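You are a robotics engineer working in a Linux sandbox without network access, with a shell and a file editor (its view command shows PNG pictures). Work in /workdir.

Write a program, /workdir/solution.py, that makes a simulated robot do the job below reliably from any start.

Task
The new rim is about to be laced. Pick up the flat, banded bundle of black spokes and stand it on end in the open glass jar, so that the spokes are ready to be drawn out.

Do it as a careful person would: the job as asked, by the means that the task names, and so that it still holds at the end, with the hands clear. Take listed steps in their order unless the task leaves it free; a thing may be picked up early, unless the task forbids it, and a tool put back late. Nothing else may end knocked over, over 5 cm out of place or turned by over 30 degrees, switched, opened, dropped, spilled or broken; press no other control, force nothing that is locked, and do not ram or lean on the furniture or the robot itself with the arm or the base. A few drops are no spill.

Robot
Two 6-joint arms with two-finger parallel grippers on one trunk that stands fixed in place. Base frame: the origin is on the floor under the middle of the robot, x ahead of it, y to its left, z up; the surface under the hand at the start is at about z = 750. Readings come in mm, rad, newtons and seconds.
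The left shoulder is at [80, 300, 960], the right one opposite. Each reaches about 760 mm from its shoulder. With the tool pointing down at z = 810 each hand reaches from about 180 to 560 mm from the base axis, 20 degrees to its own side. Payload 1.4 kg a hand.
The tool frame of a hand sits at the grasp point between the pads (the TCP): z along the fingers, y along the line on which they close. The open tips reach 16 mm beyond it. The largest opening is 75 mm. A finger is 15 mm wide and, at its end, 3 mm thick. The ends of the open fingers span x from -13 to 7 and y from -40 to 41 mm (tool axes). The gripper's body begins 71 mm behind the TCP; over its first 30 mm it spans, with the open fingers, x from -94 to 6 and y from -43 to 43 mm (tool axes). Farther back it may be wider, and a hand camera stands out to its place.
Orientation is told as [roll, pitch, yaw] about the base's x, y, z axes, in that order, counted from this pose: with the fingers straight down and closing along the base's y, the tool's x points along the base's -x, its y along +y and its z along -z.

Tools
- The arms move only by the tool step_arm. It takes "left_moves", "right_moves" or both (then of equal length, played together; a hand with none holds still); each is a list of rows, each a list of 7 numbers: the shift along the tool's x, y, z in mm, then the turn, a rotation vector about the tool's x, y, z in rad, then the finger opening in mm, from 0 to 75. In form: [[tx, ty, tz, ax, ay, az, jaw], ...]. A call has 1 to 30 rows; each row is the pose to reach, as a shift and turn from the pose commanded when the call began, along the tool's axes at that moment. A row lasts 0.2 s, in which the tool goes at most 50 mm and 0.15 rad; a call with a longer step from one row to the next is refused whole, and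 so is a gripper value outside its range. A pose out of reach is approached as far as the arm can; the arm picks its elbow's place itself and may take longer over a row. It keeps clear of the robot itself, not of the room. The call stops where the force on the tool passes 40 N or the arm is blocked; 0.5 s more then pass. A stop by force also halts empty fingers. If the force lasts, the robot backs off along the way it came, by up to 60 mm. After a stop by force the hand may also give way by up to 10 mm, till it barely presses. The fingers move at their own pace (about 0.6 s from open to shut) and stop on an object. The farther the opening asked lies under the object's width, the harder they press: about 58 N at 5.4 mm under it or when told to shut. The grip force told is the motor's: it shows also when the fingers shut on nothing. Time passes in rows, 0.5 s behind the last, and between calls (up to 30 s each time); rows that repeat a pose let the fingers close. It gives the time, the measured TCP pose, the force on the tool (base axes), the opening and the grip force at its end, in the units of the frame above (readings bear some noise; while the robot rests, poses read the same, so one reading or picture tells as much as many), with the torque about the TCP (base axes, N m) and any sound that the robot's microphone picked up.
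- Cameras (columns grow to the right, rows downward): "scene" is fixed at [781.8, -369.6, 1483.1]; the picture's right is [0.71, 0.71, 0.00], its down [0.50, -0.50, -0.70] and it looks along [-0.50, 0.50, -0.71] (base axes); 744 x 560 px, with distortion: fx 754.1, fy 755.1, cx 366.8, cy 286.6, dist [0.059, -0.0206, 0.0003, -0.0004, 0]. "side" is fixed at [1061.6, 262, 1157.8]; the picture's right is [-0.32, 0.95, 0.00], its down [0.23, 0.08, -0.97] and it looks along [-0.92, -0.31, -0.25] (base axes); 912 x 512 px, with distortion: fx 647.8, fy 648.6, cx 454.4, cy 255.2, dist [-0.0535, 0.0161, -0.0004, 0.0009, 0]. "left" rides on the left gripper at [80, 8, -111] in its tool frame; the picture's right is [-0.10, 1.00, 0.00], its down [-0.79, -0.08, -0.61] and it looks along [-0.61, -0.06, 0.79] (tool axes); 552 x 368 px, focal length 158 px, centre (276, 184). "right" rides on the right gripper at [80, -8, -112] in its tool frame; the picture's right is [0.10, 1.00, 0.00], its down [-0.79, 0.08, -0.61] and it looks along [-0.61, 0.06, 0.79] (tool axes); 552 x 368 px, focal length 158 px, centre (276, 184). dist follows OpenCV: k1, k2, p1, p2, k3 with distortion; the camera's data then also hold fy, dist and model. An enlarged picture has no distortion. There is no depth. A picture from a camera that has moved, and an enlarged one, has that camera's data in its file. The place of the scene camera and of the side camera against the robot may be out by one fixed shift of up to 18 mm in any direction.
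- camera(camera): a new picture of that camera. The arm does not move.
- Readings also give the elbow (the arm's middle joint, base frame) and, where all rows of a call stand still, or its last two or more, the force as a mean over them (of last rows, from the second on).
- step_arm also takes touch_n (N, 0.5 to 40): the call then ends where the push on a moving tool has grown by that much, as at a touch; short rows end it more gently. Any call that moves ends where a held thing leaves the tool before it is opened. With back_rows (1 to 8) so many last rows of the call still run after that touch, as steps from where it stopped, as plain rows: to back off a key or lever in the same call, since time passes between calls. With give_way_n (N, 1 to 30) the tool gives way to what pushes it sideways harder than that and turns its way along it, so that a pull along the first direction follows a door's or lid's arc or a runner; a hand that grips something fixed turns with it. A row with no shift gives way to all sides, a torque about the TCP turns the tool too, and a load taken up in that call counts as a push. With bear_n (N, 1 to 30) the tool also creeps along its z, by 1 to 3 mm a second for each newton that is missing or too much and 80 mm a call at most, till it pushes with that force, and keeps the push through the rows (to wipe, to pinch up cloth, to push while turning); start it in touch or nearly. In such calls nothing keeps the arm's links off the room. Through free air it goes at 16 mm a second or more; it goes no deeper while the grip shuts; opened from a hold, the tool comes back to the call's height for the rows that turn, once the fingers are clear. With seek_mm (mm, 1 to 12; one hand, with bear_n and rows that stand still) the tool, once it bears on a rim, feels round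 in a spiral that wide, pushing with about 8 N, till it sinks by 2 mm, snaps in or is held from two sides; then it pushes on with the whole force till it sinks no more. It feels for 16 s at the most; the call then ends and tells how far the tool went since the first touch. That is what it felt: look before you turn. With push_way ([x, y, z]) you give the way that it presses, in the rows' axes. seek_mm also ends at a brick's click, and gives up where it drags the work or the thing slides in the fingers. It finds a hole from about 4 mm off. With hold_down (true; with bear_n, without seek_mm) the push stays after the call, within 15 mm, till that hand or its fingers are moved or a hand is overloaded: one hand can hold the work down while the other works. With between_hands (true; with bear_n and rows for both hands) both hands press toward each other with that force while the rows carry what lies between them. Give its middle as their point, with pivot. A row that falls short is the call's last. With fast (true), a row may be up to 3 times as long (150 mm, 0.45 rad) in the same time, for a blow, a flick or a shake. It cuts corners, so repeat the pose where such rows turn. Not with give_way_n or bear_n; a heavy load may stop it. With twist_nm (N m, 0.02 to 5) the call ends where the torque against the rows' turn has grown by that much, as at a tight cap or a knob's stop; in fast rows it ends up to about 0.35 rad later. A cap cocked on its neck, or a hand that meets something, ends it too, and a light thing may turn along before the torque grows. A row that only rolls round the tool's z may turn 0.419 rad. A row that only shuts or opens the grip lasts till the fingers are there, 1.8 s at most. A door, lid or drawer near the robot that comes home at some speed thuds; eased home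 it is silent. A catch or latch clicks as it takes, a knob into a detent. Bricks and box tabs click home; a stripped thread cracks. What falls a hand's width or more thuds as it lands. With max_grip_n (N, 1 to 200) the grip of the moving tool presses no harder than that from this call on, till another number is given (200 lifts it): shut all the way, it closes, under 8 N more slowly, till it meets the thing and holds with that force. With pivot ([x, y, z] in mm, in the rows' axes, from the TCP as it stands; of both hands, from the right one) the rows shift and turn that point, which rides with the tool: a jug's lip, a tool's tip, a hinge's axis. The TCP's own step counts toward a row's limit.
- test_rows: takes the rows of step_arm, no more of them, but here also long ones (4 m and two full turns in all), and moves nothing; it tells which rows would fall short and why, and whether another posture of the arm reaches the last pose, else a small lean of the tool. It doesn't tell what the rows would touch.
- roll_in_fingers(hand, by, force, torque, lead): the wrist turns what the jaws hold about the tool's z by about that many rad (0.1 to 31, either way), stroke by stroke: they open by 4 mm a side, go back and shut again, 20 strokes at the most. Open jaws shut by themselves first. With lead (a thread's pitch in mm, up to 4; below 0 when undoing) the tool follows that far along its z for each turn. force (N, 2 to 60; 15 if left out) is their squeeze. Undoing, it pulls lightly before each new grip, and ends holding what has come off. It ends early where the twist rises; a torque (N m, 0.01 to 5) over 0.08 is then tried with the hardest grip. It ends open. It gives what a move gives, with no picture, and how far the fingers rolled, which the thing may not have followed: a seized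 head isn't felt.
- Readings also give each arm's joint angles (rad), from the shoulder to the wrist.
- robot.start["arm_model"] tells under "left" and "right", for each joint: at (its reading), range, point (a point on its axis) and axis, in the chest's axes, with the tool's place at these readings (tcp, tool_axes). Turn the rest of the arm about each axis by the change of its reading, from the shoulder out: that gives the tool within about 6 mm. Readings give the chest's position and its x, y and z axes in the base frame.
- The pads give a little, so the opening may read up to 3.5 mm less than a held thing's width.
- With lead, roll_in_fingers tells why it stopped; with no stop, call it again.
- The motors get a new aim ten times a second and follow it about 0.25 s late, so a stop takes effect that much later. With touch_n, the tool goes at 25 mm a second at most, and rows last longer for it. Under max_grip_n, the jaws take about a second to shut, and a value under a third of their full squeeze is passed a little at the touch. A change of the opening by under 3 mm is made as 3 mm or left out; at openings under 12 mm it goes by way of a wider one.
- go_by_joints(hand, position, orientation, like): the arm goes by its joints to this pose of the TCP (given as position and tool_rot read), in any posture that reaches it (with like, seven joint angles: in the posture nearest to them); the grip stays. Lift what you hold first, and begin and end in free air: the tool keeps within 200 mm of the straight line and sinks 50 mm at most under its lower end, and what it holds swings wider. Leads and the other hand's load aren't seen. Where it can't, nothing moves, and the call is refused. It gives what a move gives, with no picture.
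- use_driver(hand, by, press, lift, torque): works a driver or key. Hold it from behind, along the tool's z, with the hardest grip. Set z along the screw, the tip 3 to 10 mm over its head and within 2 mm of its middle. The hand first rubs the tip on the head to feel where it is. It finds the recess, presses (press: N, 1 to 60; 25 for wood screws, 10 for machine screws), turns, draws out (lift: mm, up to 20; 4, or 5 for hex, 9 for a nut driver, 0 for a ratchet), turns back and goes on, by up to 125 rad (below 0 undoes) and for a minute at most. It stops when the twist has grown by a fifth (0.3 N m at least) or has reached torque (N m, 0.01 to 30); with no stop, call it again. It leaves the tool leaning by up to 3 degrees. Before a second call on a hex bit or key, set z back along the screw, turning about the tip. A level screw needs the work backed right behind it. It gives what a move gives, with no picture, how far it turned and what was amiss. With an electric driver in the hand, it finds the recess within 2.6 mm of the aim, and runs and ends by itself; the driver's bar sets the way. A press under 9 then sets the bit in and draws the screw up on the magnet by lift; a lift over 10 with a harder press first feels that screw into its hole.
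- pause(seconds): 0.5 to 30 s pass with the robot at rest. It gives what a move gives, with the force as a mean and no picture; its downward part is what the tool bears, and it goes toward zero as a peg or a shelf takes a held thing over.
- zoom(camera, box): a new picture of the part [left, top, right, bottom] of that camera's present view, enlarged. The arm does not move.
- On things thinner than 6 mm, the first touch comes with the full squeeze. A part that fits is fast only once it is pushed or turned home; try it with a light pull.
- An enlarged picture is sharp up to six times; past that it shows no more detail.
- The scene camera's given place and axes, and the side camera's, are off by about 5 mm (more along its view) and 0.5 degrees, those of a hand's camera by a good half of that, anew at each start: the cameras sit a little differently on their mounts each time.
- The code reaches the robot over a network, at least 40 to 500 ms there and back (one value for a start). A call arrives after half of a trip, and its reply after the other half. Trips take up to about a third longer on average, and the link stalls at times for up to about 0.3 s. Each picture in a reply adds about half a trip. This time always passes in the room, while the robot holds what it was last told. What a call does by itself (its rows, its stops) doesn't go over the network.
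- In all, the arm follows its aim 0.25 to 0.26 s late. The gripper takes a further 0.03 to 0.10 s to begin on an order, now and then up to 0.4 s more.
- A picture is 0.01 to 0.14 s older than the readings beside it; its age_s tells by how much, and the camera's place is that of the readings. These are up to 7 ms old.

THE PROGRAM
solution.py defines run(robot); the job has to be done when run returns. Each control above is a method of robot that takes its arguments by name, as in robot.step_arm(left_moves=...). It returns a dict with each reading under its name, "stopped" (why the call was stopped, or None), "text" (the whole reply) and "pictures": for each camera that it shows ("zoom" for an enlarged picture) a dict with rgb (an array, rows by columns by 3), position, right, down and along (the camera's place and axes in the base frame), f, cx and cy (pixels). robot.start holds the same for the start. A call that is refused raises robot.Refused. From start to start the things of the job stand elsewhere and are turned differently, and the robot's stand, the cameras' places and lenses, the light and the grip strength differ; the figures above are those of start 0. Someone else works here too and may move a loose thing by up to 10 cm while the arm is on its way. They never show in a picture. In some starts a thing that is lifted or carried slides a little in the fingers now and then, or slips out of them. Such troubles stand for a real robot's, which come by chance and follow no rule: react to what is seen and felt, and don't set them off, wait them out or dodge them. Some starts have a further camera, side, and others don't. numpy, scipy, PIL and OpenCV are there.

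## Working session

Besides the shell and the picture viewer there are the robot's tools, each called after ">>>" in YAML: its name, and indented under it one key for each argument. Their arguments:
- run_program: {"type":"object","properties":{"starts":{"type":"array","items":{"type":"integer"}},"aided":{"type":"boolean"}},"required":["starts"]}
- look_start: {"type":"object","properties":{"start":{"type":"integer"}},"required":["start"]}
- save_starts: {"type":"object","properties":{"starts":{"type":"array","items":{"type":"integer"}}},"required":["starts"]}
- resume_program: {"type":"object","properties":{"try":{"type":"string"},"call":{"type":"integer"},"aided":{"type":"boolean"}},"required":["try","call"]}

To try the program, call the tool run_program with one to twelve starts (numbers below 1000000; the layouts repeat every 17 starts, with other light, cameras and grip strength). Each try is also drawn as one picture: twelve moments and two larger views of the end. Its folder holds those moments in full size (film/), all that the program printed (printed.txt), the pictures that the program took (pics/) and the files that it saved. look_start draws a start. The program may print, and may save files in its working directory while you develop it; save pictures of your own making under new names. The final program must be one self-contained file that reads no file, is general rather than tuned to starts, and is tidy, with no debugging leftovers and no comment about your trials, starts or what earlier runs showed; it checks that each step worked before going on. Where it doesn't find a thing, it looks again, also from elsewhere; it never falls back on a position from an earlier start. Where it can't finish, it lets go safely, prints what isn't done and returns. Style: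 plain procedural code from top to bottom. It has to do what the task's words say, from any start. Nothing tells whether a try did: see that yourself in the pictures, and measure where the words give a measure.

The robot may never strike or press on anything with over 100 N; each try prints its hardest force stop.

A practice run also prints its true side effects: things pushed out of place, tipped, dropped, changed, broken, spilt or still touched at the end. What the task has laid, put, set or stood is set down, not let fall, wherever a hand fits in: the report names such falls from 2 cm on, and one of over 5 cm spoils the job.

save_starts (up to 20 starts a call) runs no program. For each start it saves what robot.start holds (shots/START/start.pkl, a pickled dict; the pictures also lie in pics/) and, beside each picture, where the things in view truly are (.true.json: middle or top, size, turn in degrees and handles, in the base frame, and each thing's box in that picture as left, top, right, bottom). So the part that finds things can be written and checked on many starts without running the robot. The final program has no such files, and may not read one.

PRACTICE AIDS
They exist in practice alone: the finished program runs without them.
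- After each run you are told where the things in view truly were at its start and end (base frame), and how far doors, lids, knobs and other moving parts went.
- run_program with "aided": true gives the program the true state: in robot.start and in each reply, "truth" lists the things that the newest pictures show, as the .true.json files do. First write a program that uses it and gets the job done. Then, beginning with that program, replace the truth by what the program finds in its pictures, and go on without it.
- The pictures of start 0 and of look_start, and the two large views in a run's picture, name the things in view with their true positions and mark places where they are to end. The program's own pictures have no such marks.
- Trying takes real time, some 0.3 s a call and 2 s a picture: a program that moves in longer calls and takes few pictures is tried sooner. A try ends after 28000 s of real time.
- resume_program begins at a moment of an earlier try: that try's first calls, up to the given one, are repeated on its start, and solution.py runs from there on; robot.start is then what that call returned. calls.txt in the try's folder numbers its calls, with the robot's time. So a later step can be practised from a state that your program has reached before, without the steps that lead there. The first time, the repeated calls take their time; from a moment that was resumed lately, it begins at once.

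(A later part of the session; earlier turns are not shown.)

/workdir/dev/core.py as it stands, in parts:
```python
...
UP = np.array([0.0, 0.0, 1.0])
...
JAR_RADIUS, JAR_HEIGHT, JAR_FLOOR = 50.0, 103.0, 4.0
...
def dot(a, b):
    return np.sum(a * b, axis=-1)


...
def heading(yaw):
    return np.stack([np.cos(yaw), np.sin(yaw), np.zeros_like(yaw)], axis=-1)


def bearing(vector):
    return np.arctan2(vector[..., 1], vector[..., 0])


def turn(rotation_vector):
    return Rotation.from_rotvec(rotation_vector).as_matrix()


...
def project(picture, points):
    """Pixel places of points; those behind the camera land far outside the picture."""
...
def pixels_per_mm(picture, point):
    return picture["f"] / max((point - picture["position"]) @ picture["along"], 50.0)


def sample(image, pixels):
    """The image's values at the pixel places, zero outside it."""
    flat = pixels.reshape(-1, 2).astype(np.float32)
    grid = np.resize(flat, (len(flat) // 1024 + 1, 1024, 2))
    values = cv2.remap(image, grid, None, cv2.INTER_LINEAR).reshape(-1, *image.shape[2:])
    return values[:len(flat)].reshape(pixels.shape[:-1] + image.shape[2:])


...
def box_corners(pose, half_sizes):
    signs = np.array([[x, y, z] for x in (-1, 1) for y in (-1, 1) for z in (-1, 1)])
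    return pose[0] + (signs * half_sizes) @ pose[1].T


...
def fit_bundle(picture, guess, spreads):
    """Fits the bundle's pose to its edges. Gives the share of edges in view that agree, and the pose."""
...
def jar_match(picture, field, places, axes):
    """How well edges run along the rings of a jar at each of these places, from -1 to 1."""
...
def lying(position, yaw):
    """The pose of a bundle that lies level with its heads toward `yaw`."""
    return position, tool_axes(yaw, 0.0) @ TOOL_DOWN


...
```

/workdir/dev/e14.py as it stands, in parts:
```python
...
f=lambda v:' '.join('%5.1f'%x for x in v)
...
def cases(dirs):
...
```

View /tmp/a.png

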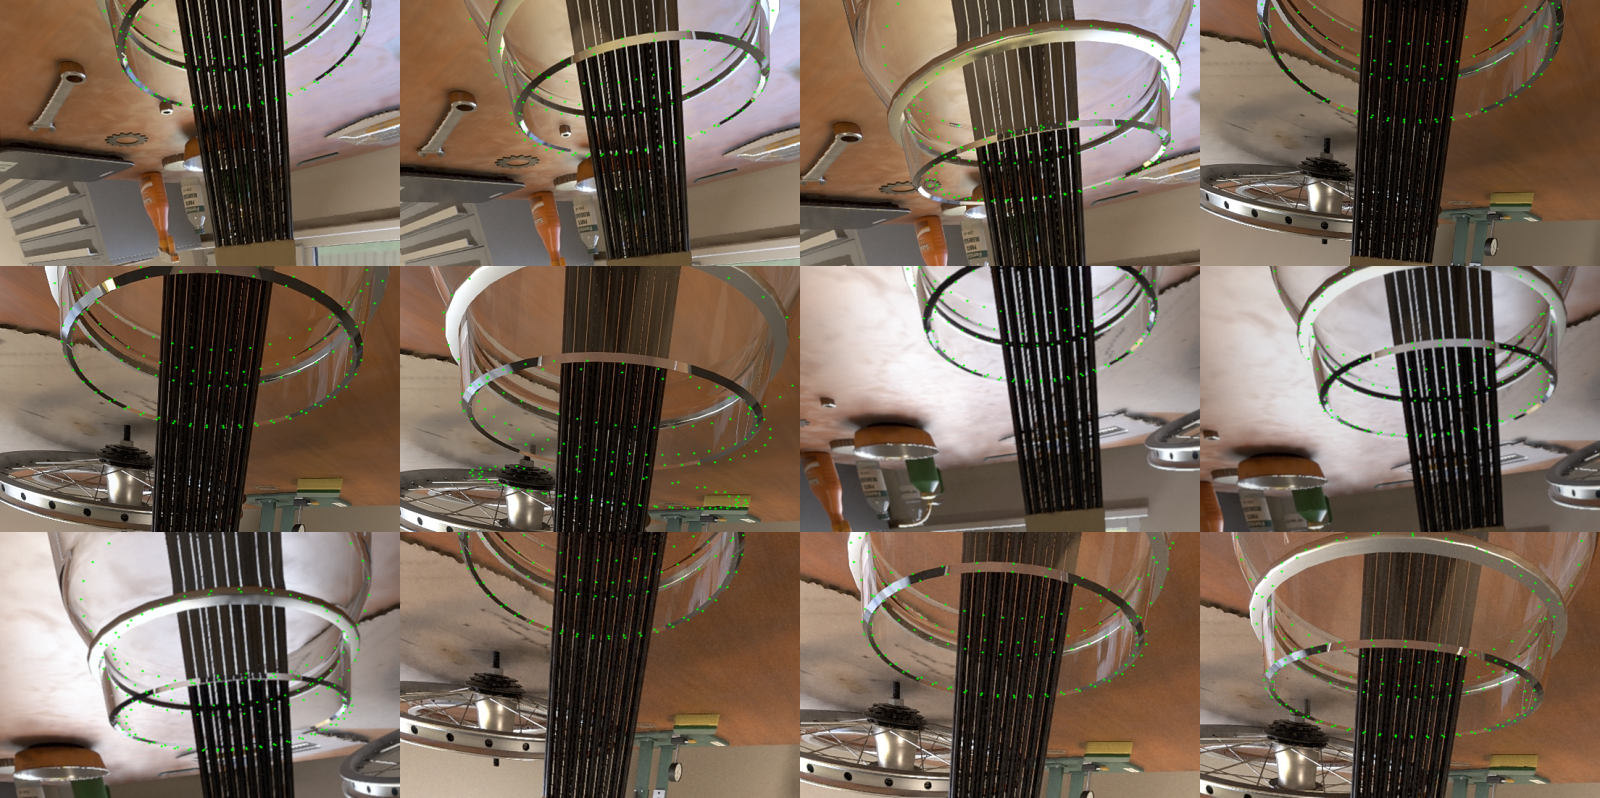

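```bash
cd /workdir/dev; cat > e17.py <<'EOF'
import core as S
from e14 import *
R3=((41.5,103,1),(44,103,1),(45.5,87,.5))
R6=((41.5,103,1),(44,103,1),(46,86,.8),(41.75,83,.5),(49.5,71,.4),(49,2,.3))
R4=((41.5,103,1),(44,103,1),(46,86,.6),(49.5,71,.3))
def field_(picture, blur, cover, pct):
    image = cv2.GaussianBlur(np.log(picture["rgb"].mean(axis=-1, dtype=np.float32) + 25), (0, 0), blur)
    dx, dy = cv2.Sobel(image, -1, 1, 0), cv2.Sobel(image, -1, 0, 1)
    t=np.dstack([dy * dy - dx * dx, -2 * dx * dy, dx * dx + dy * dy])
    noise=np.percentile(t[...,2],pct)
    if cover is not None:
        cv2.fillConvexPoly(t, cv2.convexHull(project(picture, box_corners(cover,(80,21.5,3))).astype(np.int32)), (0,0,0))
    tensor = cv2.GaussianBlur(t,(0, 0), 1.2 * blur)
    return tensor[..., :2] / (tensor[..., 2:] + 4 * noise + 1e-6)
def fit3(picture,guess,spreads,cover,pct,blurs):
    scale = pixels_per_mm(picture, guess + JAR_HEIGHT * UP)
    steps=np.arange(-12,12.1,2)
    G=np.stack(np.meshgrid(steps,steps,steps),-1).reshape(-1,3)
    sc=jar_match(picture,field_(picture,max(.7,blurs[0]*scale),cover,pct),guess+G,np.eye(3))-0.01*np.sum((G/spreads[:3])**2,axis=1)
    change=np.r_[G[sc.argmax()],0,0]
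    for blur in blurs:
        field = field_(picture, max(0.7, blur * scale),cover,pct)
        def cost(trial):
            axes = turn(np.r_[trial[3:] / 100, 0])
            foot = guess + trial[:3] + JAR_HEIGHT * (UP - axes[:, 2])
            return 0.01 * np.sum((trial / spreads) ** 2) - jar_match(picture, field, foot, axes)
        simplex = change + np.vstack([np.zeros(5), np.diag(np.minimum(spreads, 3 * blur))])
        result = minimize(cost, change, method="Nelder-Mead", options={"initial_simplex": simplex, "xatol": 0.05, "fatol": 3e-4})
        change, score = result.x, -result.fun
    axes=turn(np.r_[change[3:] / 100, 0])
    return score, (guess + change[:3] + JAR_HEIGHT * (UP - axes[:, 2]),axes)
if __name__=='__main__':
  CF=[(R3,50,(.8,.5,.3)),(R4,50,(.8,.5,.3)),(R6,50,(.8,.5,.3)),(R3,30,(.6,.4,.25))]
  E=[[] for c in CF]
  for d,tag,pic,jar,eb in cases(['012_start0','012_start3','012_start7','012_start12']):
    bp=fit_bundle(*eb['args'])[1]
    T={o['name'][:4]:o for o in eb['truth']}
    line=f"{d[9:]:3s}{tag:5s}{T['bund']['foot_top_z'][0]:.0f} "
    for k,(R,pct,bl) in enumerate(CF):
      S.JAR_RINGS=R
      q,pose=fit3(pic,jar,np.array([15,15,15,6,6]),bp,pct,bl)
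      rel=pose[1].T@(bp[0]-pose[0]); tr=np.array(T['bund']['centre'])-np.r_[T['glas']['centre'][:2],750]
      yaw=bearing(eb['tool'][eb['cam']][1][:,2]); A=lying(0,yaw)[1]
      ax=pose[1].T@bp[1][:,0]; t,y=np.radians([T['bund']['tilt'],T['bund']['yaw']]); tax=np.cos(t)*heading(y)+np.sin(t)*UP
      line+='|%.2f'%(q)+f(A.T@(rel-tr))+f(np.degrees(A.T@(ax-tax))[:1])
    print(line)
EOF
python3 e17.py
```

```text
0  look 854 |0.90  1.1  -1.6   1.2  1.3|0.87  0.8  -1.7   2.2  1.5|0.82  0.8  -1.5   2.3  1.5|0.92  1.0  -1.6   1.3  1.3
0  in   821 |0.36 -0.9   0.7   0.9 -0.1|0.32 -0.8   0.7   0.8  0.1|0.26 -0.8   0.6   0.8  0.2|0.39 -1.4   0.6   0.6 -1.0
0  in   805 |0.37  1.0   0.1   0.8  1.3|0.34  0.3   0.2   1.3  1.1|0.29  0.5   0.1   1.1  1.0|0.43  1.3   0.1   0.6  1.4
0  in   791 |0.41  0.9  -0.3  -0.5  1.7|0.39  0.6  -0.2  -0.4  1.8|0.35  0.7  -0.2  -0.5  1.9|0.47  0.7  -0.2  -0.4  1.7
3  look 858 |0.83 -2.2  -0.8   1.0  0.7|0.81 -2.9  -0.3   2.8  1.1|0.78 -3.2  -1.1   3.2  0.8|0.85 -2.6  -0.2   2.2  1.0
3  in   815 |0.32 -3.0  -0.6   1.8  0.5|0.29 -3.1  -0.6   1.7  0.6|0.25 -2.7  -0.1   1.7  0.4|0.34 -7.8   2.1   3.2 -0.3
3  in   804 |0.40 -0.5  -0.6   1.6  1.5|0.33 -2.6   0.8   1.8  1.6|0.28 -3.8   1.1   2.2  2.0|0.46 -3.8   1.0   2.3  1.7
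3  in   791 |0.29-16.5  -4.3 -13.6 -1.7|0.28-13.4  -3.8 -13.3 -2.6|0.25 -2.0  -0.9 -14.6 -3.2|0.32-20.9  -4.8 -12.7 -2.5
7  look 863 |0.78 -3.5  -3.0   6.0  1.6|0.78  0.8  -1.0   1.5  1.0|0.74 -0.1  -0.5   1.8  0.5|0.84  0.2  -1.2   2.3  1.1
7  in   822 |0.40  3.1  -0.2  -0.1  0.3|0.36  2.8  -0.2   0.1  0.4|0.30  2.5  -0.1   0.3  0.5|0.44  3.6  -0.2  -0.4  0.5
7  in   803 |0.42  2.9  -0.2   0.8 -0.2|0.39  2.1   0.1   1.1 -0.0|0.35  1.8  -0.2   1.0  0.5|0.46  3.1  -0.3   0.6  0.1
7  in   790 |0.39  2.6   0.4   1.4 -0.1|0.38  1.2   0.9   1.6  0.2|0.33  1.8   0.8   0.2  2.2|0.45  2.4   0.5   1.4 -0.1
12 look 857 |0.83 -1.0  -2.3  -2.8  0.3|0.79 -1.5  -2.0  -2.4  0.3|0.72 -1.4  -2.1  -2.5  0.3|0.86 -0.9  -2.3  -3.1  0.2
12 in   828 |0.29 -2.9   0.8   1.0 -0.2|0.26 -1.3   0.5   1.2  1.2|0.21 -1.3   0.4   1.3  1.3|0.30  2.9   3.0  -0.0  1.1
12 in   809 |0.34 -0.2  -0.5   1.3  0.7|0.31  0.7  -0.6   1.0  0.1|0.26  0.8  -0.5   1.0  0.1|0.41 -0.3  -0.5   1.3  1.1
12 in   796 |0.31 -4.0   0.9 -12.5 -3.0|0.28 -7.5   1.9 -12.0 -2.7|0.21 -8.3   2.1 -12.0 -2.5|0.36 -4.0   0.9 -12.5 -3.1
```

```bash
cd /workdir/dev; python3 -c "import scipy;print(scipy.__version__)"; cat > e18.py <<'EOF'
import core as S
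from e17 import *
import time
def match(picture, field, mouths, axes, rings):
    out = heading(np.linspace(0, 2 * np.pi, 48, endpoint=False))
    back=np.swapaxes(axes,-1,-2)
    points = mouths[...,None,:]+np.vstack([radius * out + (height-103) * UP for radius, height, _ in rings]) @ back
    tangents = np.tile(np.cross(UP, out), (len(rings), 1)) @ back
    weights = np.repeat([weight for _, _, weight in rings], len(out))
    pixels = project(picture, points)
    angles = 2 * bearing(project(picture, points + tangents) - pixels)
    return dot(sample(field, pixels), heading(angles)[..., :2]) @ weights / weights.sum()
def fit4(picture,mouth,tilt,spreads,cover,rings,blurs,seed=0):
    scale = pixels_per_mm(picture, mouth)
    rng=np.random.default_rng(seed)
    pool=rng.normal(0,1,(400,5))
    def worth(tr):
        c=tr*spreads
        return match(picture,field,mouth+c[:,:3],turn(np.c_[tilt+c[:,3:],0*c[:,0]]),rings)-0.005*dot(tr,tr)
    for blur in blurs:
        field = field_(picture, max(0.7, blur * scale),cover,40)
        sc=worth(pool)
        for _ in range(12):
            a,b,c=rng.integers(0,len(pool),(3,len(pool)))
            top=np.argsort(-sc)[:len(pool)//10]
            tr=pool[rng.choice(top,len(pool))]+rng.uniform(.1,.7,(len(pool),1))*(pool[a]-pool[b])
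            s2=worth(tr); m=s2>sc; pool[m]=tr[m]; sc[m]=s2[m]
    c=pool[sc.argmax()]*spreads
    return sc.max(),mouth+c[:3],tilt+c[3:]
if __name__=='__main__':
  CF=[(R3,(.8,.5,.3)),(R4,(.8,.5,.3)),(R6,(.8,.5,.3)),(R6,(.5,.3,.2))]
  prev={}
  for d,tag,pic,jar,eb in cases(['012_start0','012_start3','012_start7','012_start12']):
    bp=fit_bundle(*eb['args'])[1]
    T={o['name'][:4]:o for o in eb['truth']}
    line=f"{d[9:]:3s}{tag:5s}{T['bund']['foot_top_z'][0]:.0f} "
    for k,(R,bl) in enumerate(CF):
      t0=time.time()
      if tag=='look': q,m,t=fit4(pic,jar+103*UP,np.zeros(2),np.array([8,8,8,.05,.05]),bp,R,(1.5,)+bl); prev[k]=m,t
      else: q,m,t=fit4(pic,*prev[k],np.array([5,5,5,.03,.03]),bp,R,bl)
      ax=turn(np.r_[t,0]); pose=(m-103*ax[:,2],ax)
      rel=pose[1].T@(bp[0]-pose[0]); tr=np.array(T['bund']['centre'])-np.r_[T['glas']['centre'][:2],750]
      yaw=bearing(eb['tool'][eb['cam']][1][:,2]); A=lying(0,yaw)[1]
      ax=pose[1].T@bp[1][:,0]; tt,y=np.radians([T['bund']['tilt'],T['bund']['yaw']]); tax=np.cos(tt)*heading(y)+np.sin(tt)*UP
      line+='|%.2f'%(q)+f(A.T@(rel-tr))+f(np.degrees(A.T@(ax-tax))[:1])
    print(line,' d',f(A.T@(m-prev[k][0])),f(np.degrees(t-prev[k][1])),'%.1fs'%(time.time()-t0))
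EOF
python3 e18.py
```

```text
1.16.1
0  look 854 |0.76  4.5   1.3   2.0  2.2|0.76  2.4   1.6   4.8  1.8|0.73  1.8   0.8   1.8  1.1|0.72  2.2   1.2   2.0  1.1  d   0.0   0.0   0.0   0.0   0.0 1.9s
0  in   821 |0.36 -0.4   0.5   1.7  1.3|0.31 -2.4   2.4   1.4 -0.3|0.26 -2.3   2.4   1.3 -0.1|0.27 -0.7   0.0   1.2  1.5  d   0.9   3.4  -1.1  -1.1  -0.3 1.4s
0  in   805 |0.35 -2.5   0.4   2.6  2.4|0.36  0.9   0.2   0.5  2.0|0.30  0.8   0.4   0.5  1.9|0.31  1.2   0.4   0.3  1.7  d  -1.0   3.0   0.1  -0.9  -0.0 1.5s
0  in   791 |0.41  0.7  -0.0  -0.3  1.9|0.39  0.3  -0.1   0.0  1.5|0.36  0.4  -0.0  -0.1  1.4|0.36  1.0  -0.2  -0.6  1.8  d  -2.1   3.6   0.3  -0.8  -0.1 1.4s
3  look 858 |0.74 -0.7  -0.1  -2.3  1.4|0.73 -2.1   1.6  -1.7  1.5|0.72 -5.2   2.2   2.6  1.0|0.68 -3.5   1.6  -2.8  0.6  d   0.0   0.0   0.0   0.0   0.0 1.9s
3  in   815 |0.33 -0.8  -1.2   1.6  0.9|0.29 -3.3   0.9   2.0  2.1|0.24 -4.0   0.0   1.8  2.2|0.25 -3.1   1.2   2.1  1.9  d  -5.4  -4.1  -7.3  -0.2  -1.1 1.5s
3  in   804 |0.45  0.0  -0.4   0.8  1.9|0.38 -0.1  -0.3   0.6  2.2|0.32 -0.3  -0.3   0.7  2.2|0.34 -0.2  -0.4   0.9  2.0  d  -9.2  -2.4  -5.9  -1.0  -1.6 1.5s
3  in   791 |0.40  1.3   0.1   0.0  1.6|0.38 -0.1  -0.0   0.2  2.3|0.30 -0.1  -0.1  -0.1  2.7|0.31 -0.1   0.0   0.2  2.3  d  -9.2  -1.5  -5.8  -0.5  -1.6 1.5s
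7  look 863 |0.81  3.5   0.3  -1.7  0.5|0.80  2.2   0.1   1.8  1.1|0.76  1.6  -0.2   0.5  0.7|0.75  2.4   0.1  -0.6  0.7  d   0.0   0.0   0.0   0.0   0.0 1.6s
7  in   822 |0.41  2.3  -0.6   0.5 -0.5|0.39  2.0  -0.7   1.0  0.5|0.30  2.1   0.2   0.5  1.6|0.32  1.9  -0.7   1.0  0.1  d   1.4  -0.2  -1.2  -0.0   0.6 1.2s
7  in   803 |0.44  2.7   0.3   0.7  0.1|0.40  2.2   0.4   0.8  0.5|0.36  1.4   0.1   0.4  2.0|0.36  1.2   0.1   1.0  1.1  d   2.7  -1.6  -1.0  -0.4  -0.0 1.2s
7  in   790 |0.41  1.7   1.2   1.7 -0.2|0.36  0.2   0.2   1.1  1.6|0.35  1.9   0.6   0.1  2.0|0.38  2.0   0.9   0.8  0.8  d   1.5  -3.0  -0.4   0.3   0.1 1.2s
12 look 857 |0.71  1.1  -2.0  -6.4  0.8|0.63 -0.2  -1.3  -3.0  1.5|0.64 -1.6  -1.7  -2.8  0.5|0.66 -1.2  -2.2  -1.5  0.7  d   0.0   0.0   0.0   0.0   0.0 1.6s
12 in   828 |0.27 -0.7   0.2   1.1  0.4|0.24 -3.2   1.9   2.0  1.8|0.21 -2.7  -0.8   0.8  0.3|0.21 -1.4  -1.2   0.8  0.6  d  -1.6  -4.0  -6.6  -1.6   0.1 1.2s
12 in   809 |0.33  0.2  -0.9   1.4  0.5|0.31  0.4  -0.9   1.1  0.8|0.27  0.1  -0.7   1.4  0.6|0.27  0.4  -0.7   1.1  0.6  d  -3.3  -3.4  -6.6  -0.8   0.4 1.2s
12 in   796 |0.33 -4.0  -1.8 -14.2 -7.3|0.24 -9.1   2.4 -12.3 -1.1|0.30  0.6   0.0  -0.1  1.7|0.30  0.7   0.0   0.2  1.3  d  -3.1  -2.9  -6.3  -0.5  -0.4 1.2s
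```

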